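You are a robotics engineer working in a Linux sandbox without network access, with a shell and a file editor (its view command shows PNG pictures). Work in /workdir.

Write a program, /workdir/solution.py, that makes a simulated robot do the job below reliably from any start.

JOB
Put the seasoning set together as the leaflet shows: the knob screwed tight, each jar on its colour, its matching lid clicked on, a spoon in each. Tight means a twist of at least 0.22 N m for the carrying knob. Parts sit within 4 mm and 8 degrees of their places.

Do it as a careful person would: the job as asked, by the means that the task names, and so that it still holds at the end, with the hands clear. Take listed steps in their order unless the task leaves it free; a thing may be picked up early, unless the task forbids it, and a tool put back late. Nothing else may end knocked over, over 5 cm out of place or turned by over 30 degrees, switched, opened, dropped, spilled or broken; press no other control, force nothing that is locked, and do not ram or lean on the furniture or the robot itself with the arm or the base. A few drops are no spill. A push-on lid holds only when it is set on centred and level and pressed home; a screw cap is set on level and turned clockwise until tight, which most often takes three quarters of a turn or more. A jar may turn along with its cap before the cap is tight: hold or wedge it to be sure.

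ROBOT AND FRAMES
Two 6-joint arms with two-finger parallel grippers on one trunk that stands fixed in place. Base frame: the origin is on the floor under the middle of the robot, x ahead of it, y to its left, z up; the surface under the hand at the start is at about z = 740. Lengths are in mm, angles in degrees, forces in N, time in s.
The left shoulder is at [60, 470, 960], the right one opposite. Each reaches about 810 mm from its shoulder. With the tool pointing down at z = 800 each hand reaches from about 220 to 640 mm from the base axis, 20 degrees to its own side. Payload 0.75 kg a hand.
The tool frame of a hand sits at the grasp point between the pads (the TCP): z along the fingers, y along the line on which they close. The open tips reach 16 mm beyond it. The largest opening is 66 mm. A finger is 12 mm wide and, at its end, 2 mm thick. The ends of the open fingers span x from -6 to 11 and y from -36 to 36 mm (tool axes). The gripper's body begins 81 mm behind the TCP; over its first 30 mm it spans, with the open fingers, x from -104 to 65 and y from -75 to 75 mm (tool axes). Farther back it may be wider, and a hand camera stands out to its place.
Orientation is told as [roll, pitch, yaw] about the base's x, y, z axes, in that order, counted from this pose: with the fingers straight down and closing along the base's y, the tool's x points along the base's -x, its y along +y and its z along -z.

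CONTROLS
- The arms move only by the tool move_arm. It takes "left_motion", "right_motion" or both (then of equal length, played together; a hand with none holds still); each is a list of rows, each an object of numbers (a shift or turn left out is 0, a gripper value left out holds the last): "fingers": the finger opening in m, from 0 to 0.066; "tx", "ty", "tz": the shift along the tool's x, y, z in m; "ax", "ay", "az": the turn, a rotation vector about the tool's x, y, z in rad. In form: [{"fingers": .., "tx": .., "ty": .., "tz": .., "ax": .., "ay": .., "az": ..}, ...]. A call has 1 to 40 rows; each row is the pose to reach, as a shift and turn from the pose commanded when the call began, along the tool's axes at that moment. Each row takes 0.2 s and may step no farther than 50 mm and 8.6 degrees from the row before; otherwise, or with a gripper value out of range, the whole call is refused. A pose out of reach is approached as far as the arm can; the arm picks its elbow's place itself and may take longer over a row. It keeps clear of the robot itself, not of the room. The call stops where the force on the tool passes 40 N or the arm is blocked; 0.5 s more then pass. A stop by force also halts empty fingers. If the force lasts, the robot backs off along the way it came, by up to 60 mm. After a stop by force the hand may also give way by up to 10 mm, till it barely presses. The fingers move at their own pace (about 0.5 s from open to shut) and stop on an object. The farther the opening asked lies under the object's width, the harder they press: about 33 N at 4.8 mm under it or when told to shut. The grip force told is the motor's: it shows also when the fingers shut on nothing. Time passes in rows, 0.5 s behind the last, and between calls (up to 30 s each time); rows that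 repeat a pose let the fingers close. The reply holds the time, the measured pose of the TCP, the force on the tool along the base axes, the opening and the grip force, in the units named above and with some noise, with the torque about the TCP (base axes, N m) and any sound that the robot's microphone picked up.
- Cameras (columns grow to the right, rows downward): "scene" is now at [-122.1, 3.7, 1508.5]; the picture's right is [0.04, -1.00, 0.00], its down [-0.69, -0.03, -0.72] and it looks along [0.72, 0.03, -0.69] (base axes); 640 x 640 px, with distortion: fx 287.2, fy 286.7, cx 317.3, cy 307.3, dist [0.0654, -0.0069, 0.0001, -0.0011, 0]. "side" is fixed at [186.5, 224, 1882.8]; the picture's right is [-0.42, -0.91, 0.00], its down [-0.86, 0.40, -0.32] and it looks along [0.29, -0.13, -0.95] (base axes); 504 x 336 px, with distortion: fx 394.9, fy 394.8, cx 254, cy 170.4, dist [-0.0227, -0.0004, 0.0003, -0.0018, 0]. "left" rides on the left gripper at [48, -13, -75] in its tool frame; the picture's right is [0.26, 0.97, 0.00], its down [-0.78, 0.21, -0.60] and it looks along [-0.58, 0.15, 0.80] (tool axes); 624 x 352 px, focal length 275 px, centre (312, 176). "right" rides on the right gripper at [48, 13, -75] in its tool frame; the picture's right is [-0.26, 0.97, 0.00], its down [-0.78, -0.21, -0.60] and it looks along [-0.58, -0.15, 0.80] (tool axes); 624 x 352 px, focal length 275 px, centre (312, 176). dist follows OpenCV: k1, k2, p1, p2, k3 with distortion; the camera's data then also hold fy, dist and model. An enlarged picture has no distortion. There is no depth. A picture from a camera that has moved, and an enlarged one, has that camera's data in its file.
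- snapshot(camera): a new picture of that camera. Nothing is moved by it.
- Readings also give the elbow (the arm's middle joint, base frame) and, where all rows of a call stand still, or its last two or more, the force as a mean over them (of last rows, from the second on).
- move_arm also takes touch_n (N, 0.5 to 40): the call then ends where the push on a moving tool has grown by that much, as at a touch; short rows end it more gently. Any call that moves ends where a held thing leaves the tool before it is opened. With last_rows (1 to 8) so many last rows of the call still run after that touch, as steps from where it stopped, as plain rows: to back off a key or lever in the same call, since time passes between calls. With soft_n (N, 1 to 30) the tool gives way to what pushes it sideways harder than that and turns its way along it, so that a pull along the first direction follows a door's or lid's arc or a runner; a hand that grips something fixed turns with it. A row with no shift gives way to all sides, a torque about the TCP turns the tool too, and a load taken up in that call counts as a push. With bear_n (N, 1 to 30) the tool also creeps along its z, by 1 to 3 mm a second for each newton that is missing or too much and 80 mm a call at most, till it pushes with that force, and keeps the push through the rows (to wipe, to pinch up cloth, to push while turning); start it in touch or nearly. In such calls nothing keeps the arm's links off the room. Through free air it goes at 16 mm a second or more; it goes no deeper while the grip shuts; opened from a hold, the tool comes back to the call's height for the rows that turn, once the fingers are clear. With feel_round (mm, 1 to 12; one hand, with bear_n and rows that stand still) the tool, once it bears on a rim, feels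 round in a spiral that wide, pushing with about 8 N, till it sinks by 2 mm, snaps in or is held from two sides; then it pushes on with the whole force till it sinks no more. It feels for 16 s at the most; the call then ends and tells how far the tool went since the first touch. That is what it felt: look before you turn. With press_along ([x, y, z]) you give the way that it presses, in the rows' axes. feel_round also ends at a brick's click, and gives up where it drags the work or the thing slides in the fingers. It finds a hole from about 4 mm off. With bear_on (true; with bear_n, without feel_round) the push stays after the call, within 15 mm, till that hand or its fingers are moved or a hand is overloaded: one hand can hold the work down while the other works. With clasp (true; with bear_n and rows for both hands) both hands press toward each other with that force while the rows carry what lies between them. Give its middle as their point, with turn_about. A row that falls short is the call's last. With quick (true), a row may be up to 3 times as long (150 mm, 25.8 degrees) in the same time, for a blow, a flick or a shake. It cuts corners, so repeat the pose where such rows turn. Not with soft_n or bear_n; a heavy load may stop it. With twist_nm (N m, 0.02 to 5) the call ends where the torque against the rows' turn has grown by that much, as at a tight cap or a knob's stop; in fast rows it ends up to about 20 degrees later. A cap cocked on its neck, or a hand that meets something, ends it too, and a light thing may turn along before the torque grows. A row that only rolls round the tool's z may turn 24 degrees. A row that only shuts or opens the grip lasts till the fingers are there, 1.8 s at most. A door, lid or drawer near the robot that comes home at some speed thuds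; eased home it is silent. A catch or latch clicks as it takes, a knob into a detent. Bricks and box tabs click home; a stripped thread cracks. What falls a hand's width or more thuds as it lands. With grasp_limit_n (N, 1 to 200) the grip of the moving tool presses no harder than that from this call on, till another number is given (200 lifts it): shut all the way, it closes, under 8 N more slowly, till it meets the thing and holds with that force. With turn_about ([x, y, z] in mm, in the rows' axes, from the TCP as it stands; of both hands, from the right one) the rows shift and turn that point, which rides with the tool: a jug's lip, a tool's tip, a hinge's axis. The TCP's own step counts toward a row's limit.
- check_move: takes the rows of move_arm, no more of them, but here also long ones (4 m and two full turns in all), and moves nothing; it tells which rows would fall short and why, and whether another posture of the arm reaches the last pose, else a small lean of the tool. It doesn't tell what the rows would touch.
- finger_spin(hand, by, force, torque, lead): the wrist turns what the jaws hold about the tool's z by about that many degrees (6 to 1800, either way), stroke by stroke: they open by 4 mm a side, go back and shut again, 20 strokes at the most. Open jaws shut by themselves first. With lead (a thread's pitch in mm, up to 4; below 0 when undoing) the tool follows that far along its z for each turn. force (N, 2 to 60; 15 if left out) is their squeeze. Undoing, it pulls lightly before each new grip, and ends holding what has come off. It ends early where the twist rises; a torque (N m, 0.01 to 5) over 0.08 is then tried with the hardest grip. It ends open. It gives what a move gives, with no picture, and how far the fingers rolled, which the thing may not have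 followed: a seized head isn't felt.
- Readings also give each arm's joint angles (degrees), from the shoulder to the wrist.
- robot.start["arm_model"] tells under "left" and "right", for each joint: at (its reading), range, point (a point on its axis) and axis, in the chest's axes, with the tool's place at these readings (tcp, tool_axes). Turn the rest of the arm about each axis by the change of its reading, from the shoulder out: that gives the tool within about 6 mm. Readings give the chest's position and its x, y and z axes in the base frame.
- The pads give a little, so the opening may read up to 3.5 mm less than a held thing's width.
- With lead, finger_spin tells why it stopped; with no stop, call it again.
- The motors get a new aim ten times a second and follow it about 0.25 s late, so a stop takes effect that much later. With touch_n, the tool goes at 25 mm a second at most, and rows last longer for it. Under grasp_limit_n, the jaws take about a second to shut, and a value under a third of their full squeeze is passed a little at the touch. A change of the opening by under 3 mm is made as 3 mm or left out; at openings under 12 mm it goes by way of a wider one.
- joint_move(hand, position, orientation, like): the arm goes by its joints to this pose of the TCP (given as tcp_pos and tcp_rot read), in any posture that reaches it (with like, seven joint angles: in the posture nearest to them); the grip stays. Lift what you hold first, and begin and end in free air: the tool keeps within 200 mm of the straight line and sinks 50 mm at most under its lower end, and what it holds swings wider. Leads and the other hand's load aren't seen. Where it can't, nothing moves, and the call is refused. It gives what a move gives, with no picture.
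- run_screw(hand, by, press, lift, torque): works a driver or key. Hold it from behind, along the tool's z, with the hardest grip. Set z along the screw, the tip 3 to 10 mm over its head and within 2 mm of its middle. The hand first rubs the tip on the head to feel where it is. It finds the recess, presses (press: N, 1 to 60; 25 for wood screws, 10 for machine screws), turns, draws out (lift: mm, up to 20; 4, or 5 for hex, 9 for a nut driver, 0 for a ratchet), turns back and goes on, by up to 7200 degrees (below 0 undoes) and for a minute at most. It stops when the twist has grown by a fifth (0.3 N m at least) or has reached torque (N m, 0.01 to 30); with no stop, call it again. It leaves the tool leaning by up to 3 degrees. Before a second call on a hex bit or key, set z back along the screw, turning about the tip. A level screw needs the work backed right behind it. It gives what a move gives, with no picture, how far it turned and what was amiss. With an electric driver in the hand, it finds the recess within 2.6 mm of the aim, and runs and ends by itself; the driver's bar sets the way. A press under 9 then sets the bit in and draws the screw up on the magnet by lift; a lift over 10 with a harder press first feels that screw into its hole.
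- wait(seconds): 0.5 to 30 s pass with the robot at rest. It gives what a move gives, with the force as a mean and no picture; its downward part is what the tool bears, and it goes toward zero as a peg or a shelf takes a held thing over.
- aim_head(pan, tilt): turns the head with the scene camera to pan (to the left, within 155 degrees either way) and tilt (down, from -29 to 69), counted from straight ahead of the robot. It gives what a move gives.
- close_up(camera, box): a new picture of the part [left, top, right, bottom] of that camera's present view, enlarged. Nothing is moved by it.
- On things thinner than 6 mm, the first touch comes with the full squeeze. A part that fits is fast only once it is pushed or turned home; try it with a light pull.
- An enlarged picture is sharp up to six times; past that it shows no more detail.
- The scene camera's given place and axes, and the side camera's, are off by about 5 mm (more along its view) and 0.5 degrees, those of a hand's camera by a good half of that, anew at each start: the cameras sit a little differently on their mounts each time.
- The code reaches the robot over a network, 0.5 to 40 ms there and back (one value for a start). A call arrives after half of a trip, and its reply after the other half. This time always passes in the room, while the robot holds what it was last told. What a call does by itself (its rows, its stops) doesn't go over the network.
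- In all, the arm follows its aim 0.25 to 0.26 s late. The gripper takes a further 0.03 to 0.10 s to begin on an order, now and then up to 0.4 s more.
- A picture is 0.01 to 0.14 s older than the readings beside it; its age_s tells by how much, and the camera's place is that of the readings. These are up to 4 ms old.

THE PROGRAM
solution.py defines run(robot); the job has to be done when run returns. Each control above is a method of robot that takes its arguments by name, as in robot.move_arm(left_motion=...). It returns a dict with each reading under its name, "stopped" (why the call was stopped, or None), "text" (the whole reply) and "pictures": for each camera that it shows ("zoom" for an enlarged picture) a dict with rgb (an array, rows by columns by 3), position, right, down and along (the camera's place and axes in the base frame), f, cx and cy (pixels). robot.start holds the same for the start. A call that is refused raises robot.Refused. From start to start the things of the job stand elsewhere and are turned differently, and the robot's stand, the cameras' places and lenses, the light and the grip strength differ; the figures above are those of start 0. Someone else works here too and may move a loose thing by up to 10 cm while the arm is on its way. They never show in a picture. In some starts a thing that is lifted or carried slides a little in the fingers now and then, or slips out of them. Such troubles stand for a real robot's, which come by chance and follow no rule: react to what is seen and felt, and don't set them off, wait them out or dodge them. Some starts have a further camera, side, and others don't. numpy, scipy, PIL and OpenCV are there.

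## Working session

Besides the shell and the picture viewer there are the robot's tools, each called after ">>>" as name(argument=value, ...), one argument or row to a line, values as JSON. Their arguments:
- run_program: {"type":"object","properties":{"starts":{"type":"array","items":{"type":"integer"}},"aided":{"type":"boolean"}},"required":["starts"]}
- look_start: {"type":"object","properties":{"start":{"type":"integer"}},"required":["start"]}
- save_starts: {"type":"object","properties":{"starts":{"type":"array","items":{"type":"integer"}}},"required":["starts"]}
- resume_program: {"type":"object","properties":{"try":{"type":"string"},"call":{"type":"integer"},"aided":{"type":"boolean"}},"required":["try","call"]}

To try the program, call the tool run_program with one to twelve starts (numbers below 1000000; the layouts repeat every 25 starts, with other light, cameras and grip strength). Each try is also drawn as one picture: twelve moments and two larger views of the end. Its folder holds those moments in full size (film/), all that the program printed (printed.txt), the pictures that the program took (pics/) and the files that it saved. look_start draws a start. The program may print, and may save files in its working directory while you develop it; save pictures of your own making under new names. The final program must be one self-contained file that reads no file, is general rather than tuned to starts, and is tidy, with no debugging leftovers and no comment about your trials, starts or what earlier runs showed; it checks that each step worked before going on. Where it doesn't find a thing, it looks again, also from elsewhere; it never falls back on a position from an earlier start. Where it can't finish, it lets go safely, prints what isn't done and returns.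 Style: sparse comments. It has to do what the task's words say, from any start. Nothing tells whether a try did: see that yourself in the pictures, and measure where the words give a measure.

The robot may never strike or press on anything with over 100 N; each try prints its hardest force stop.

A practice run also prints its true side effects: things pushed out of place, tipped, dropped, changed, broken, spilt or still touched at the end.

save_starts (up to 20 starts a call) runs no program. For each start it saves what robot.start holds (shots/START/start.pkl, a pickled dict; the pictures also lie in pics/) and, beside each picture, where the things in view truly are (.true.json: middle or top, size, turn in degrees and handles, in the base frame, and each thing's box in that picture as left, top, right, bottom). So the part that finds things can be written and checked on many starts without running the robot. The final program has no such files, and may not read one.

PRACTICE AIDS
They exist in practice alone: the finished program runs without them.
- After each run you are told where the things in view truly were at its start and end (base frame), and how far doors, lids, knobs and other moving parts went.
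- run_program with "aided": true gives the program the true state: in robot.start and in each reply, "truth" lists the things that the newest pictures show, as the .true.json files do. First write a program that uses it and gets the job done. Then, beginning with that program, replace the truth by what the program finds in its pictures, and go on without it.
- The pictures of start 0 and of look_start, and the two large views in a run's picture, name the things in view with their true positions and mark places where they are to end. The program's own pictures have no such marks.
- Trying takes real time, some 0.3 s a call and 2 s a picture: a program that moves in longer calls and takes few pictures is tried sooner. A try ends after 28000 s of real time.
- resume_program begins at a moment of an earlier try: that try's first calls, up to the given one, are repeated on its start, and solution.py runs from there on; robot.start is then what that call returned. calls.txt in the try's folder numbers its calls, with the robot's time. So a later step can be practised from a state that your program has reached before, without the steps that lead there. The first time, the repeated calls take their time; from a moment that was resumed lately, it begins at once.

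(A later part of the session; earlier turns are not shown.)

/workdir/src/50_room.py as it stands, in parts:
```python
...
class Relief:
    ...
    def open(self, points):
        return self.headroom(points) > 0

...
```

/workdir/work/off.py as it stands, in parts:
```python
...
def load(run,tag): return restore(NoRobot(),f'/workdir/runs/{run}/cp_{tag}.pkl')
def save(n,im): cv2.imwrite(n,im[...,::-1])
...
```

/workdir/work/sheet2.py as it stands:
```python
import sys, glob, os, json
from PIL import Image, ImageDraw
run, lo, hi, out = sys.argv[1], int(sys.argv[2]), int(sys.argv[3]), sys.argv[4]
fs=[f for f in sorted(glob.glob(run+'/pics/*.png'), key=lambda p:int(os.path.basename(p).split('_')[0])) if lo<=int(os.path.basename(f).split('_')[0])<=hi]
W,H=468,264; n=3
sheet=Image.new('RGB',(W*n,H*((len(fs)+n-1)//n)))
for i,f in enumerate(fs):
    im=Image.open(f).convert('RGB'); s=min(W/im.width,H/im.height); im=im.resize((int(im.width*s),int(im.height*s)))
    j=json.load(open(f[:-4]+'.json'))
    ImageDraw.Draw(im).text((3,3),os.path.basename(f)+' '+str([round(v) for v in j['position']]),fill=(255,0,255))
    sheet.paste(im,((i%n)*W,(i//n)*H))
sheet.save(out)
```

```bash
cd /workdir && python3 work/sheet2.py runs/071_start179 159 237 /tmp/s1.png; python3 - <<'E'
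import glob,os
from PIL import Image, ImageDraw
import json
run='runs/071_start179'
ns=[159,161,166,169,171,172,178,194,196,201,203,220,222,227,229,232,233,236]
W,H=468,264
sheet=Image.new('RGB',(W*3,H*6))
for i,n in enumerate(ns):
    f=glob.glob(f'{run}/pics/{n:03d}_*.png')[0]
    im=Image.open(f).convert('RGB'); s=min(W/im.width,H/im.height); im=im.resize((int(im.width*s),int(im.height*s)))
    j=json.load(open(f[:-4]+'.json'))
    ImageDraw.Draw(im).text((3,3),os.path.basename(f)+' '+str([round(v) for v in j['position']]),fill=(255,0,255))
    sheet.paste(im,((i%3)*W,(i//3)*H))
sheet.save('/tmp/s1.png')
E
sed -n 150,215p runs/071_start179/calls.txt | tr '\n' ';'
```

```text
150 239.4 s move_arm;151 240.2 s joint_move;152 244.0 s move_arm;153 244.0 s snapshot;154 245.7 s move_arm;155 246.4 s move_arm;156 247.8 s move_arm;157 248.9 s move_arm;158 251.8 s move_arm;159 251.8 s close_up;160 251.9 s close_up;161 251.9 s close_up;162 251.9 s close_up;163 251.9 s close_up;164 251.9 s close_up;165 251.9 s close_up;166 251.9 s close_up;167 257.2 s move_arm;168 257.2 s snapshot;169 258.7 s move_arm;170 258.7 s snapshot;171 260.1 s move_arm;172 261.0 s move_arm;173 261.7 s move_arm;174 262.8 s move_arm;175 262.8 s snapshot;176 264.5 s move_arm;177 264.5 s snapshot;178 266.1 s move_arm;179 266.8 s move_arm;180 268.2 s move_arm;181 269.3 s move_arm;182 270.4 s move_arm;183 274.3 s move_arm;184 274.3 s close_up;185 274.3 s close_up;186 274.4 s close_up;187 274.4 s close_up;188 274.4 s close_up;189 274.4 s close_up;190 274.4 s close_up;191 274.4 s close_up;192 278.4 s move_arm;193 278.4 s snapshot;194 279.6 s move_arm;195 279.6 s snapshot;196 280.9 s move_arm;197 281.8 s move_arm;198 282.5 s move_arm;199 283.6 s move_arm;200 283.6 s snapshot;201 288.2 s move_arm;202 288.2 s snapshot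;203 293.2 s move_arm;204 293.2 s snapshot;205 293.2 s close_up;206 295.1 s move_arm;207 296.4 s move_arm;208 296.4 s snapshot;209 296.4 s close_up;210 297.6 s move_arm;211 300.8 s move_arm;212 302.3 s move_arm;213 303.6 s move_arm;214 304.3 s move_arm;215 305.6 s move_arm;
```

View /tmp/s1.png

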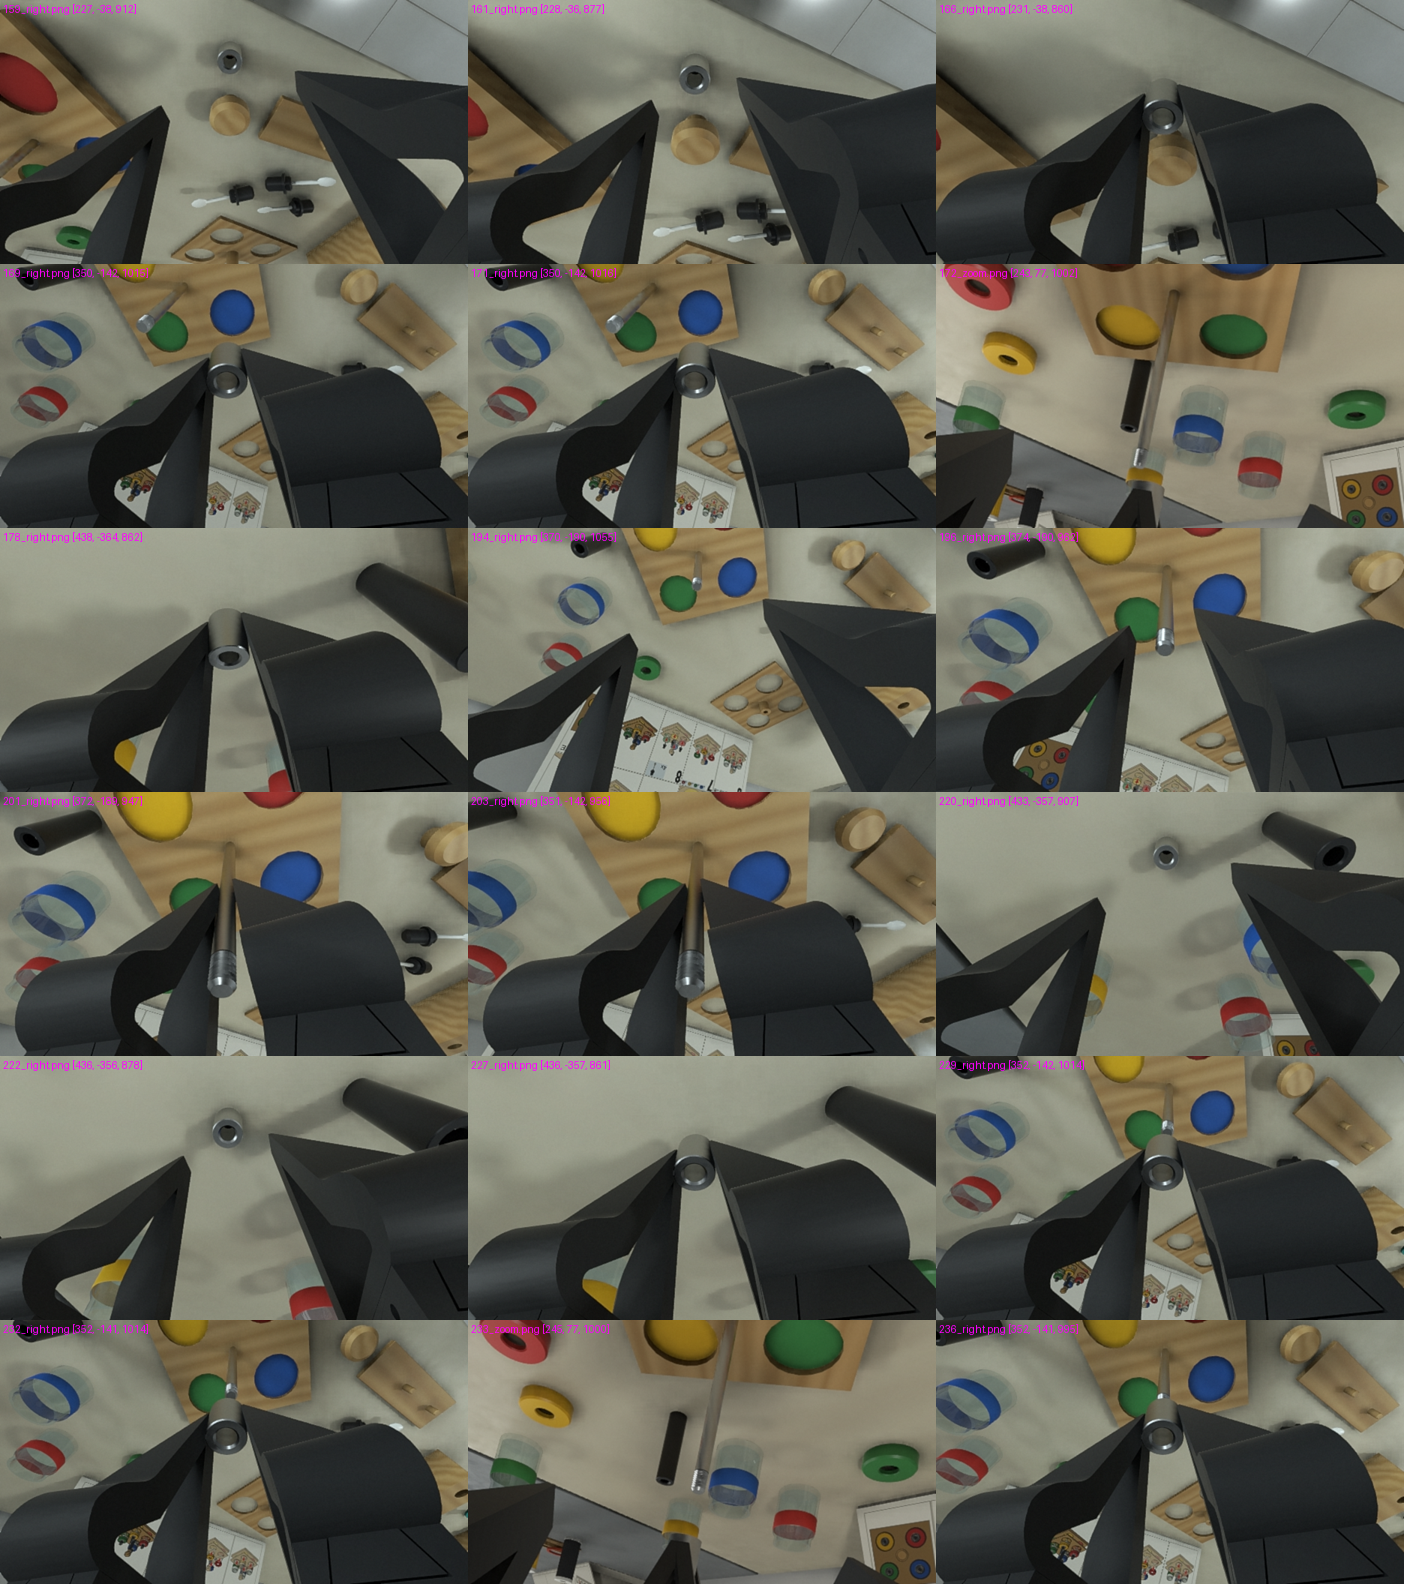

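```bash
cd /workdir && sed -n 138,159p runs/071_start179/calls.txt | tr '\n' ';'; echo; ls runs/071_start179/film; cat src/40_arm.py | sed -n 1,290p | cut -c1-150
```

```text
138 219.2 s snapshot;139 220.5 s move_arm;140 221.4 s move_arm;141 222.1 s move_arm;142 223.2 s move_arm;143 223.2 s snapshot;144 226.6 s move_arm;145 226.6 s snapshot;146 231.6 s move_arm;147 231.6 s snapshot;148 231.7 s close_up;149 237.4 s move_arm;150 239.4 s move_arm;151 240.2 s joint_move;152 244.0 s move_arm;153 244.0 s snapshot;154 245.7 s move_arm;155 246.4 s move_arm;156 247.8 s move_arm;157 248.9 s move_arm;158 251.8 s move_arm;159 251.8 s close_up;
00_0s.png
01_51s.png
02_99s.png
03_151s.png
04_213s.png
05_312s.png
06_389s.png
07_542s.png
08_747s.png
09_927s.png
10_1085s.png
11_1264s.png
# ---------------------------------------------------------------- the arms

UPPER_ARM, FOREARM, HAND, ELBOW_BEND = 305.9, 300.0, 199.7, 11.31
LOWEST, HIGHEST = np.array([[-100, -98, 28, -125, 11, -168], [100, 69.6, 165, 125, 121, 168]], float)
SAG = np.array([0, 0.118, 0.086, 0.6, 0.38, 0])           # degrees per N m of the arm's own weight
GIVE = np.array([0, 0.27, 0.25, 2.0, 1.0, 0])             # degrees per N m of a load
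FRICTION = np.array([0.13, 0.65, 0.33, 0.1, 0.15, 0.18])  # degrees by which a joint trails its aim
TOOL_DOWN = np.diag([-1.0, 1.0, -1.0])
WIDE, PADS = 66.0, np.array([3.0, 0.0, 10.0])


class Mishap(Exception):
    """A step that did not work and may be tried again."""


def eased(count):
    """Fractions of a way that start and end gently, about `count` at full pace."""
    steps = np.ones(int(np.ceil(max(count - 1, 0))) + 2)
    steps[[0, -1]] = 0.6, 0.4
    return np.cumsum(steps) / steps.sum()


def gripper_points(width):
    keel = PALM.cloud(4.0)[np.abs(PALM.cloud(4.0)[:, 1]) < 4] * (1, 0, 1)
    rim = list(itertools.product((-25, 22), range(-75, 76, 10), [-81]))
    fingers = [shape.cloud(6.0) + (0, side * width / 2, 0) for side, shape in FINGERS.items()]
    return np.vstack([PALM.cloud(10.0), np.unique(keel[keel[:, 2] > -125], axis=0), rim] + fingers)


class Arm:
    """One arm. Its joints q are the true ones: the readings plus calibrated offsets."""

    def __init__(self, robot, side):
        self.robot, self.side, self.sign = robot, side, 1 if side == 'left' else -1
        self.shoulder = np.array([60, 470 * self.sign, 960.0])
        self.offset, self.bias, self.way, self.load = np.zeros(6), np.zeros(6), np.zeros(6), 0.0
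        self.tool, self.held, self.hold, self.parked, self.clicked = Frame(pose()), None, None, False, False
        self.fingers, self.unreached = {s: Frame(pose(), self.tool, FINGERS[s]) for s in FINGERS}, []
        self.body = [Frame(pose(), self.tool, PALM), *self.fingers.values()]
        self.read(robot.start)
        self.mount = inv(self.tool.T) @ camera_pose(robot.start['pictures'][side])
        self.camera = Frame(self.mount.copy(), self.tool)
        self.resume()

    def links(self, q):
        """The tool's pose, the joints' axes, the wrist and the elbow."""
        A = rot(2, q[..., 0])
        B = A @ rot(1, q[..., 1] + q[..., 2])
        C = B @ rot(2, q[..., 3])
        R = C @ rot(1, q[..., 4]) @ rot(2, q[..., 5])
        elbow = self.shoulder + (A @ rot(1, q[..., 1] + ELBOW_BEND))[..., 2] * UPPER_ARM
        wrist = elbow + B[..., 2] * FOREARM
        axes = A[..., 2], A[..., 1], A[..., 1], B[..., 2], C[..., 1], R[..., 2]
        return pose(wrist + R[..., 2] * HAND, R), axes, wrist, elbow

    def radial(self, points):
        return norm((points - self.shoulder)[..., :2])

    def fk(self, q):
        return self.links(q)[0]

    def ik(self, T, stretch=605.5):
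        R = T[..., :3, :3]
        w = T[..., :3, 3] - R[..., 2] * HAND - self.shoulder
        d = np.clip(norm(w), np.abs(w[..., 2]) + 20, stretch)
        bend = np.arccos(np.clip((d * d - UPPER_ARM ** 2 - FOREARM ** 2) / (2 * UPPER_ARM * FOREARM), -1, 1))
        lean = np.arccos(w[..., 2] / d) - np.arctan2(FOREARM * np.sin(bend), UPPER_ARM + FOREARM * np.cos(bend))
        M = (rot(2, heading(w)) @ rot(1, (lean + bend) / DEG)).swapaxes(-1, -2) @ R
        return np.stack([heading(w), lean / DEG - ELBOW_BEND, bend / DEG + ELBOW_BEND, heading(M[..., 2]),
                         np.arccos(np.clip(M[..., 2, 2], -1, 1)) / DEG,
                         np.arctan2(M[..., 2, 1], -M[..., 2, 0]) / DEG], -1)

    def reaches(self, T):
        q, wrist = self.ik(T), apply(T, (0, 0, -HAND))
        clear_of_body = (wrist[..., 0] > 170 + 50 * ramp(wrist[..., 2], 1020, 980)) | (self.sign * wrist[..., 1] > 300)
        return np.all((q > LOWEST) & (q < HIGHEST), -1) & clear_of_body

    def balks(self, T):
        """How often the arm has stopped short of poses like these."""
        marks = (0, 0, 0), (60, 0, -100), (-60, 0, -100)
        return sum(norm(apply(T, marks) - apply(aim, marks)).max(-1) < 50 for aim in self.unreached)

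    def droop(self, q):
        T, axes, wrist, elbow = self.links(q)
        pivots = self.shoulder, self.shoulder, elbow, wrist, wrist, wrist

        def torques(point):
            return np.array([np.cross(UP, point - pivot) @ axis for pivot, axis in zip(pivots, axes)]) * 9.81e-3

        own = 0.9 * (torques(elbow) + torques(wrist)) * (0, 1, 1, 0, 0, 0) + 0.8 * torques(apply(T, (-8, 0, -100)))
        return SAG * own + GIVE * self.load * torques(T[:3, 3])

    def read(self, reply):
        roll, pitch, yaw = reply[self.side + '_tcp_rot']
        reading = pose(reply[self.side + '_tcp_pos'], rot(2, yaw) @ rot(1, pitch) @ rot(0, roll) @ TOOL_DOWN)
        self.q = self.ik(reading, 605.9) + self.offset
        self.tool.T = self.fk(self.q)
        self.width, self.twist = reply[self.side + '_gripper_width'], -reading[:3, 2] @ reply[self.side + '_ft_torque']
        self.clicked |= any(sound in str(reply.get('heard')) for sound in ('click', 'snap'))
        for s, finger in self.fingers.items():
            finger.T = pose((0, s * self.width / 2, 0))
        return reply

    def adjust(self, offset):
        change, self.offset = offset - self.offset, offset
        self.q, self.goal, self.wish = self.q + change, self.goal + change, self.wish + change
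        self.tool.T = self.fk(self.q)

    def aim_for(self, q):
        return self.fk(q - self.offset - self.droop(q) + FRICTION * self.way + self.bias)

    def resume(self):
        """Takes up from where the arm stands, after a call that left its command unknown."""
        self.goal, self.wish, self.synced = self.q, self.q + self.bias, False
        self.aim = self.aim_for(self.q)

    def sync(self):
        """Makes the robot's commanded pose known again by an absolute move."""
        aim = self.aim_for(self.goal)
        turn = Rotation.from_matrix(aim[:3, :3] @ TOOL_DOWN).as_euler('xyz', degrees=True)
        like = np.insert(self.goal * [-self.sign, 1, 1, -self.sign, 1, -self.sign], 2, 0)
        try:
            self.read(self.robot.joint_move(hand=self.side, position=aim[:3, 3].tolist(), orientation=turn.tolist(),
                                            like=like.tolist()))
            self.aim, self.synced = aim, True
        except self.robot.Refused:
            pass

    def send(self, aims, width=None, **options):
        """Commands these poses in one call; tells what cut it short, if anything did."""
        rows = []
        for aim in aims:
            twist = to_twist(inv(self.aim) @ aim) * [1e-3, 1e-3, 1e-3, 1, 1, 1]
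            rows.append(dict(zip(('tx', 'ty', 'tz', 'ax', 'ay', 'az'), twist.tolist())))
            if width is not None:
                rows[-1]['fingers'] = float(np.clip(width, 0, WIDE)) / 1000
        reply = self.read(self.robot.move_arm(**{self.side + '_motion': rows}, **options))
        self.aim, self.parked = aims[-1], False
        short = next((key for key in reply if 'out of reach' in key), None)
        if short:
            self.unreached.append(self.aim)
        stopped = reply['stopped'] or short
        if stopped:
            self.load = max(self.load, 0)
            self.resume()
        return stopped

    def follow(self, path, width=None):
        """Runs through joint positions, aiming so as to make up for sag and friction."""
        aims = [self.aim]
        for q in path:
            change = q + self.bias - self.wish
            self.way = np.where(np.abs(change) > 0.015, np.sign(change), self.way)
            self.goal, self.wish, last = q, q + self.bias, aims[-1]
            step = to_twist(inv(last) @ self.aim_for(q))
            parts = int(max(norm(step[:3]) / 48, norm(step[3:]) / DEG / 8.3)) + 1
            aims += [last @ from_twist(step * (k + 1) / parts) for k in range(parts)]
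        aims = aims[1:]
        while aims:
            count = next((k for k, aim in enumerate(aims[:40]) if norm(to_twist(inv(self.aim) @ aim)[3:]) > 2.7), 40)
            stopped = self.send(aims[:count], width)
            if stopped or norm((self.aim_for(self.q) - self.aim)[:3, 3]) > 25:
                self.resume()
                self.sync()
                raise Mishap(f'the {self.side} arm did not get through: {stopped or "it fell short"}')
            aims = aims[count:]

    def straight(self, q, end, pace=30.0):
        """Joint positions that lead the tool from q to a pose in a straight line."""
        start = self.fk(q)
        step = to_twist(inv(start) @ end)
        count = max(norm(step[:3]) / pace, norm(step[3:]) / DEG / (pace / 5))
        path = self.ik(np.array([start @ from_twist(step * s) for s in eased(count)]), 601)
        return list(np.clip(q + wrap(path - q), LOWEST - (9, 1, 9, 40, 99, 2), HIGHEST + (9, 1, 9, 40, 0, 2)))

    def climb(self, q, level):
        """Joint positions that lead from q, itself included, straight up to that level."""
        T = self.fk(q)
        return [q] + (self.straight(q, shifted(T, (level - T[2, 3]) * UP)) if level > T[2, 3] + 1 else [])

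    def swing(self, a, b):
        """Joint positions from a to b, each joint at an even pace; a gentle one if a thing is carried."""
        poses = self.fk(np.linspace(a, b, 13))
        steps = np.array([to_twist(inv(p) @ r) for p, r in zip(poses, poses[1:])])
        count = 12 * max(norm(steps[:, :3]).max() / 42, norm(steps[:, 3:]).max() / DEG / 7.5, abs(b[2] - a[2]) / 100)
        return [a + (b - a) * s for s in eased(count * (2.4 if self.held else 1))]

    def move(self, T, pace=30.0, width=None):
        self.follow(self.straight(self.goal, T, pace), width)

    def lift(self, by, pace=15.0, aside=0):
        self.move(shifted(self.fk(self.goal), by * UP + aside), pace)

    def roll(self, to, pace, **options):
        """Turns the last joint alone to that angle; tells why it stopped, if it did."""
        turn = to - self.goal[5]
        aims = self.aim @ flat(0, 0, turn * eased(abs(turn) / pace), 0)
        self.goal, self.wish = self.goal + np.eye(6)[5] * turn, self.wish + np.eye(6)[5] * turn
        return self.send(aims, **options)

    def press(self, force):
        """Pushes straight down by aiming beyond the goal as far as that force would bend the arm."""
        start, end, aims = self.load, -force / 9.81, []
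        for self.load in start + (end - start) * eased(3 * abs(end - start)):
            aims.append(self.aim_for(self.goal))
        return self.send(aims)

    def miss(self, point=(0, 0, 10)):
        return apply(self.tool.T, point) - apply(self.fk(self.goal), point)

    def trim(self, point=(0, 0, 10), gain=0.7):
        """Lets waist, shoulder and wrist make up, in the next move, for what the point now misses."""
        joints = [0, 1, 4]
        nudged = apply(self.fk(self.goal + np.eye(6)[joints]), point) - apply(self.fk(self.goal), point)
        miss = np.maximum(self.miss(point), (-9, -9, -3))
        change = np.linalg.solve(nudged @ nudged.T + 0.3 * np.eye(3), nudged @ -miss)
        self.bias[joints] += np.clip(gain * change, -1.5, 1.5)

    def rest(self):
        """Stops pressing: aims at where the tool is."""
        self.goal, self.wish, self.way = self.q, self.q + self.bias, np.zeros(6)
        self.follow([self.goal])

    def grip(self, width):
        self.send([self.aim], width)
        for _ in range(3):
            before = self.width
            if abs(before - width) < 2.5:
                break
            self.send([self.aim])
            if abs(self.width - before) < 0.4:
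                break

    def view(self, points=None, zoom=2.5):
        """A picture from the hand camera, enlarged round the points if any are given."""
        if points is None:
            picture = self.robot.snapshot(camera=self.side)['pictures'][self.side]
        else:
            P = apply(inv(self.camera.world), points)
            box = crop(P[:, :2] / np.maximum(P[:, 2:], 20) * 275 + (312, 176), (624, 352), zoom)
            picture = self.robot.close_up(camera=self.side, box=box)['pictures']['zoom']
        return View(picture, self.camera, [*self.fingers.values(), *self.other.body])

    def view_from(self, T, picture=None):
        """A view that stays where it is, with the tool at T; blank if no picture is given."""
        tool = Frame(T.copy())
        picture = picture or {'rgb': np.zeros((352, 624, 3)), 'f': 275, 'cx': 312, 'cy': 176}
        return View(picture, Frame(self.camera.T, tool), [Frame(f.T, tool, f.shape) for f in self.fingers.values()])

    def still(self, points=None):
        picture = self.view(points).picture
        return self.view_from(self.tool.T, picture)

    def outline(self, T, width, held=True):
        """Points on the gripper, the forearm and what is held, also as low as that could swing, for these poses."""
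        _, _, wrist, elbow = self.links(self.ik(T))
        line = wrist[..., None, :] + (elbow - wrist)[..., None, :] * np.linspace(0, 1, 16)[:, None]
        parts = [apply(T, gripper_points(width)), line - 40 * UP]
        parts += [line + corner for corner in itertools.product((-25, 25), (-25, 25), (-40, 30))]
        if held and self.held:
            points = apply(self.held.T, self.held.shape.cloud(7.0))
            parts.append(apply(T, points))
            if self.held.kind not in PERIODS:
                lowest = apply(T, PADS)[..., 2:] - norm(points - PADS)
                parts.append(np.concatenate([parts[-1][..., :2], lowest[..., None]], -1))
        return np.concatenate(parts, -2)

    def gap(self, points):
        """How near each set of points comes to this arm, up to 40 mm."""
        tree = cKDTree(self.outline(self.tool.T, self.width))
        return np.minimum(tree.query(points, distance_upper_bound=40)[0].min(-1), 40)
```

```bash
cd /workdir && cat src/50_room.py src/60_eyes.py | grep -v "self.note(" | cut -c1-150 | head -330
```

```text
# ---------------------------------------------------------------- room to move in

CELL, CORNER, CELLS = 2.0, np.array([60.0, -800.0]), (440, 800)
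MARGINS, TALLEST = np.array([0, 2, 4, 8, 12, 18, 26]), 250
GRID = np.dstack([CORNER + CELL * np.indices(CELLS).transpose(1, 2, 0), np.full(CELLS, TABLE)])
CENTRAL = np.array(list(itertools.product(range(320, 660, 10), range(-320, 460, 10), [TABLE])))
TRUNK = Frame(pose(), None, Shape().box((-200, -600, 700), (140, 600, 912)))
# Heights to keep above: beyond the work area, round the shoulders, and over the robot's own body.
SURROUNDINGS = np.float32(np.select([(GRID[..., 0] > 820) | (np.abs(GRID[..., 1]) > 720),
                                     norm(np.abs(GRID[..., :2]) - (60, 470)) < 112,
                                     GRID[..., 0] < 144, GRID[..., 0] < 184], [200, 185, 175, 98]))


def cells(points):
    index = ((points[..., :2] - CORNER) / CELL + 0.5).astype(int)
    return np.clip(index[..., 0], 0, CELLS[0] - 1), np.clip(index[..., 1], 0, CELLS[1] - 1)


def grown(image, radius):
    size = 2 * int(round(radius)) + 1
    return cv2.dilate(image, cv2.getStructuringElement(cv2.MORPH_ELLIPSE, (size, size)))


def stamped(points):
    heights = np.zeros(CELLS, np.float32)
    np.maximum.at(heights, cells(points), (points[:, 2] - TABLE).astype(np.float32))
    return cv2.morphologyEx(heights, cv2.MORPH_CLOSE, np.ones((3, 3)))


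def depth_in(surface, points):
    """How deep a body's points reach into the table; what hangs over the edge does not count."""
    over = surface[cells(points)] > 0
    return np.where(over | ~over.any(-1, keepdims=True), TABLE - points[..., 2], -np.inf).max(-1)


def bare_table(view):
    """The largest table-coloured part of the picture that no sharp edge divides.

    The head sees the whole table, which a row of things may cut up: there all large central parts count.
    """
    contrast = np.sqrt(blur(view.tensor[..., 0] + view.tensor[..., 2], 1.2))
    table = np.uint8((view.colours['table'] > 0.5) & (contrast < 0.012 + 1.5 * np.median(contrast)))
    _, labels, stats, _ = cv2.connectedComponentsWithStats(cv2.erode(table, np.ones((5, 5))))
    areas = np.r_[0, stats[1:, cv2.CC_STAT_AREA]]
    kept = [np.argmax(areas)]
    if view.camera.parent is None:
        u, v = np.clip(view.project(CENTRAL), 0, view.size - 1).astype(int).T
        kept += [k for k in np.unique(labels[v, u]) if areas[k] > 0.06 * areas.max()]
    return grown(np.float32(np.isin(labels, kept)), 5)


def unexplained(clutter, things):
    """The clutter without the patches that lie close round these things."""
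    count, patches = cv2.connectedComponents(np.uint8(clutter > 0))
    near = grown(stamped(np.vstack([apply(t.world, t.shape.cloud()) for t in things])), 20) > 0
    return clutter * np.isin(patches, [k for k in range(1, count) if near[patches == k].mean() < 0.85])


def empty(views, points):
    """Whether bare table shows through the points in any of the views."""
    return np.any([(sample(bare_table(v), v.project(points)) > 0.8) & ((points - v.camera.pos) @ v.camera.axis > 20)
                   for v in views], 0)


def carve(clutter, views, things):
    """Lowers the clutter to the greatest heights that the views allow."""
    heights, levels = clutter[::2, ::2].copy(), np.arange(0, TALLEST + 1, 10)
    odd = heights > 0
    above = empty(views, GRID[::2, ::2][odd][:, None] + levels[:, None] * UP)
    heights[odd] = np.minimum(heights[odd], np.where(above.any(1), levels[above.argmax(1)], TALLEST))
    heights *= cv2.morphologyEx(np.uint8(heights > 0), cv2.MORPH_OPEN, np.ones((7, 7)))
    return unexplained(np.kron(heights, np.ones((2, 2), np.float32)), things)


def table_top(overview):
    bare = empty([overview], GRID)
    return cv2.fillConvexPoly(np.uint8(bare), cv2.convexHull(np.argwhere(bare)[:, ::-1].astype(np.int32)), 1)


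def map_clutter(overview, views, things):
    """The heights of the unknown things on the table."""
    points = GRID[::2, ::2]
    odd = (sample(overview.colours['clear'], overview.project(points)) > 0.9) & ~empty([overview], points)
    odd &= cv2.erode(table_top(overview)[::2, ::2], np.ones((5, 5))) > 0
    odd[odd] = overview.visible(points[odd], things, -9.0, glass=False)
    return carve(np.kron(np.float32(TALLEST * odd), np.ones((2, 2), np.float32)), [overview, *views], things)


class Relief:
    """Heights above the table, grown by each of the margins. All below them counts as solid."""

    def __init__(self, heights):
        self.heights, layers = heights, []
        for margin, step in zip(MARGINS, np.diff(MARGINS, prepend=0)):
            heights = grown(heights, step / CELL)
            layers.append(np.where(heights > 0, heights + 0.8 * margin, 1.0) + TABLE)
        self.layers = np.stack(layers, -1).astype(np.float32)

    def headroom(self, points):
        """How far each set of points could sink and still keep well away from everything, the table included."""
        return (points[..., 2] - np.maximum(self.layers[..., -2][cells(points)], TABLE + 17)).min(-1)

    def open(self, points):
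        return self.headroom(points) > 0

    def clearance(self, points):
        """The largest margin that each set of points keeps; below zero for a collision."""
        kept = (points[..., 2:] > self.layers[cells(points)]).all(-2).sum(-1)
        return np.r_[-5, MARGINS][kept]


# ---------------------------------------------------------------- getting about and keeping track of things

TURNS = np.arange(0, 360, 7.5)


def strain(q, load=0.0):
    """How awkward a posture is. With the elbow nearly straight, friction reads as a large force."""
    stretch = (np.maximum(58 + 50 * load - q[..., 2], 0) / 14) ** 2 + np.maximum(q[..., 1] - 68, 0) ** 2
    return (q[..., 5] / 130) ** 2 + (q[..., 3] / 70) ** 2 + stretch


def close_round(thing):
    """Points to enlarge a picture round, if the thing is too small to be made out otherwise."""
    if thing.kind == 'short spacer':
        return thing.middle + list(itertools.product((-30, 30), repeat=3))


class Eyes:
    """Knows where the things and the obstacles are, and moves the hands between them."""

    def __init__(self, robot):
        self.robot = robot
        self.arms = self.left, self.right = Arm(robot, 'left'), Arm(robot, 'right')
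        self.left.other, self.right.other = self.right, self.left
        self.things, self.missing, self.hints, self.head = [], [], [], None
        self.surface, self.clutter = np.zeros(CELLS, np.uint8), np.zeros(CELLS, np.float32)
        self.failures, self.random, self.unsearched = 0, np.random.default_rng(0), np.ones(CELLS)

    def varied(self, cost):
        """Costs that are shaken more after each failure, so that a new try differs from the last."""
        return cost + min(self.failures, 3) * 1.2 * self.random.random(np.shape(cost))

    def others(self, thing):
        return [t for t in self.things if t is not thing]

    def holder(self, thing):
        return next((arm for arm in self.arms if arm.tool in thing.chain()), None)

    def heights(self, without=()):
        clouds = [apply(t.world, t.shape.cloud()) for t in self.things if not self.holder(t) and t not in without]
        return np.max([SURROUNDINGS, self.clutter, stamped(np.vstack(clouds + [np.zeros((1, 3))]))], 0)

    def relief(self, without=(), arm=None):
        heights = self.heights(without)
        if arm is not None and not arm.parked:
            heights = np.maximum(heights, grown(stamped(arm.outline(arm.tool.T, arm.width)), 8))
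        return Relief(heights)

    def route(self, arm, T, width):
        """The rise, swing and fall that lead to a pose over everything in the way, no higher than needed."""
        relief, ends, routes = self.relief(), np.array([arm.goal, arm.ik(T, 601)]), []
        for level in [*np.arange(arm.fk(ends)[:, 2, 3].min(), 1100, 15), 1100, 1150]:
            rise, fall = (arm.climb(q, level) for q in ends)
            swing = arm.swing(rise[-1], fall[-1])
            points = arm.outline(arm.fk(np.linspace(rise[-1], fall[-1], len(swing) * (1 if arm.held else 2))), width)
            if relief.open(points).all() or level >= 1100:
                gaps = arm.other.gap(np.concatenate([arm.outline(arm.fk(np.array(rise + fall)), width), points]))
                routes.append((gaps.min() - min(gaps[0], gaps[len(rise)]), gaps.min(), rise, swing, fall))
                if routes[-1][0] > -3:
                    break
        loss, gap, rise, swing, fall = max(routes, key=lambda r: r[0])
        if loss < -3 and gap < 15:
            raise Mishap(f'the {arm.other.side} arm is in the way')
        if arm.held and arm.other.parked:
            poses = self.skim(arm, arm.fk(np.array(rise[-1:] + swing)), arm.fk(ends)[:, 2, 3], relief)
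            if arm.reaches(poses).all():
                rise, fall = (arm.climb(q, level) for q, level in zip(ends, poses[[0, -1], 2, 3]))
                swing = list(arm.ik(poses[1:]))
        return rise[1:], swing, fall[-2::-1]

    def skim(self, arm, poses, end_levels, relief):
        """Sinks a way to rise no sooner and fall no later than it must, so that a carried thing cannot drop far."""
        levels, rows = poses[:, 2, 3] - relief.headroom(arm.outline(poses, arm.width)) + 8, np.arange(len(poses))
        levels[[0, -1]] = np.maximum(levels[[0, -1]], end_levels)
        levels = (levels - 25 * np.maximum(np.abs(rows[:, None] - rows) - 1, 0)).max(1)
        levels = np.minimum(np.maximum.accumulate(levels), np.maximum.accumulate(levels[::-1])[::-1])
        return shifted(poses, np.outer(np.minimum(levels - poses[:, 2, 3], 0), UP))

    def travel(self, arm, T, width=None):
        rise, swing, fall = self.route(arm, T, max(arm.width, width or 0))
        arm.bias = np.zeros(6)
        if not arm.synced or width is not None and abs(width - arm.width) > 2:
            arm.follow(rise)
            rise = []
        if not arm.synced:
            arm.sync()
        arm.follow(rise + swing + fall, width)
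        if norm(arm.miss()) > 11 + 20 * arm.load:
            arm.resume()
            raise Mishap(f'the {arm.side} arm did not arrive')

    def park(self, *arms):
        for arm in sorted(arms, key=lambda a: -a.tool.pos[2]):
            if not arm.parked:
                self.travel(arm, pose((300, 560 * arm.sign, 1040), TOOL_DOWN), None if arm.held else WIDE)
                arm.parked = True

    def viewpoints(self, arm, point, distance, tilts, spins=(0,)):
        """Poses from which the hand camera sees the point clear of the fingers, and their costs."""
        spot = apply(arm.camera.T, distance * unit((0, -0.33, 1)))
        grid = np.array(list(itertools.product(TURNS[::2], tilts, spins)), float)
        R = rot(2, grid[:, 0]) @ rot(1, 180 - grid[:, 1]) @ rot(2, grid[:, 2])
        poses = pose(point - R @ spot, R)
        poses = poses[arm.reaches(poses)]
        poses = poses[self.relief(arm=arm.other).open(arm.outline(poses, WIDE))]
        return poses, strain(arm.ik(poses))

    def overview(self):
        """The whole work area, joined from enlarged pictures of the head camera."""
        self.park(*self.arms)
        if self.head is None:
            self.robot.aim_head(pan=0, tilt=45)
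            picture = self.robot.snapshot(camera='scene')['pictures']['scene']
            self.head = Frame(camera_pose(picture))
            view = View(picture, self.head)
            uv = view.project(list(itertools.product((185, 810), (-590, 620), (TABLE, TABLE + 110))))
            lo, hi, side = np.maximum(uv.min(0), 0), np.minimum(uv.max(0), view.size), round(view.f / 2)
            columns, rows = (np.linspace(a, b - side, int(np.ceil((b - a - 8) / (side - 8)))) for a, b in zip(lo, hi))
            self.tiles = [[int(x), int(y), int(x) + side, int(y) + side] for x in columns for y in rows]
        tiles = [self.robot.close_up(camera='scene', box=box)['pictures']['zoom'] for box in self.tiles]
        return View(mosaic(tiles), self.head, [TRUNK])

    def group(self, thing):
        """The thing and all that it carries."""
        return [t for t in self.things if thing in t.chain()]

    def lose(self, thing):
        for each in self.group(thing):
            each.attach(None)
            if not each.doubtful:
                each.doubtful, each.lost_at, each.not_at = True, each.middle, []
                self.unsearched[:] = 1
            self.things.remove(each)
            self.missing.append(each)

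    def admit(self, thing, score):
        self.missing.remove(thing)
        self.things.append(thing)
        if not thing.doubtful and score > FOUND:
            self.clutter = unexplained(self.clutter, [thing])
        thing.doubtful |= score < SURE or thing.upright == (thing.kind == 'spoon')

    def take_stock(self, view, needed=FOUND):
        """Searches the view for all that is missing; weak matches are kept as hints."""
        absent = set()
        for thing in list(self.missing):
            last = thing.T
            score = 0 if thing.name in absent else search([view], thing, self.things, self.surface)
            if score > needed:
                self.admit(thing, score)
            else:
                self.hints.append((score, thing, thing.T))
                thing.T = last
                absent.add(thing.name)

    def track(self, view, thing, reach=120):
        """Follows a large thing, with all that it carries, that may have been pushed; tells how well it then fits."""
        last, results = thing.T, []
        for turn, radius in [(0, 8)] + [(turn, reach) for turn in (0, 9, -9, 18, -18, 27, -27, 36, -36, 45)]:
            thing.T = last @ flat(0, 0, turn, 0)
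            for shift in (radius, 4):
                free = {thing: freedom((shift, shift, 0.5), (0.2, 0.2, 3))}
                outlines, _ = fit([(view, self.group(thing), shift)], free, self.things)
            results.append((support(outlines), thing.T))
            if results[-1][0] > 0.6:
                break
        score, thing.T = max(results, key=lambda r: r[0])
        return score

    def survey(self):
        """Checks from the head that the loose things are where they were, and searches for those that are not."""
        view = self.overview()
        for thing in [t for t in self.things if t.parent is None]:
            last, others = thing.T, self.others(thing)
            if thing.kind in ('stand', 'rack', 'peg board'):
                self.track(view, thing)
            elif thing.pos[2] < TABLE + 50 and view.visible(apply(last, thing.shape.cloud(6.0)), others).mean() > 0.75:
                if refine([view], thing, others) < FOUND - 0.05:
                    thing.T = last
                    self.lose(thing)
        self.take_stock(view)
        return view

    def hunt(self, things, overview, enough=any):
        """Searches with the hand cameras until enough of the things turn up, in the likeliest places first."""
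        near = (grown(self.surface, 15) > 0) & (self.heights() < 30 + 35 * (self.clutter > 0))
        spots = GRID[::10, ::10][near[::10, ::10]] + 12 * UP
        spots = spots[np.all((spots[:, :2] > AREA[0]) & (spots[:, :2] < AREA[1]), 1)]
        odds = np.where(overview.visible(spots, self.things, -8.0), 0.01, 1.0) + 0.3 * (self.clutter[cells(spots)] > 0)
        for thing in things:
            if thing.lost_at is not None:
                odds += 0.5 * (norm((spots - thing.lost_at)[:, :2]) < 110)
        close = norm(spots[:, None] - spots) < 90
        for _ in range(14):
            if enough(thing in self.things for thing in things):
                return
            worth = odds * self.unsearched[cells(spots)]
            i = np.argmax((close @ worth) * (worth > 0.3 * worth.max()))
            arm, patch = min(self.arms, key=lambda a: a.radial(spots[i])), spots[close[i]]
            self.unsearched[cells(patch)] *= 0.5
            self.park(arm.other)
            poses, cost = self.viewpoints(arm, spots[i], 260, (0, 15, 30, 45), (-60, 0, 60))
            poses, cost = poses[np.argsort(cost)[:70]], np.sort(cost)[:70]
            seen = [view.visible(patch, self.things, -4.0) & view.inside(view.project(patch), 30)
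                    for view in map(arm.view_from, poses)]
            if seen:
                best = np.argmax(np.dot(seen, worth[close[i]]) / (1 + 0.05 * cost))
                self.travel(arm, poses[best], WIDE)
                self.take_stock(arm.still(), FOUND + 0.03)
                self.unsearched[cells(patch[seen[best]])] *= 0.02

    def look_at(self, arm, thing, near=np.zeros((0, 4, 4))):
        """Brings the hand's camera to see the thing: from one of the near poses if they do, else from a new side."""
        near = near[arm.reaches(near)]
        near = near[self.relief(arm=arm.other).open(arm.outline(near, WIDE))]
        poses, cost = self.viewpoints(arm, thing.middle, 210, (0, 15, 30, 45, 55), (-60, 0, 60))
        cost += 7 + 3 * poses[:, 2, 2] + 6 * ramp(norm((poses @ arm.camera.T)[:, :3, 3] - arm.camera.pos), 170, 60)
        best = np.argsort(cost)[:40]
        poses, cost = np.concatenate([near, poses[best]]), np.r_[0.1 * np.arange(len(near)), cost[best]]
```

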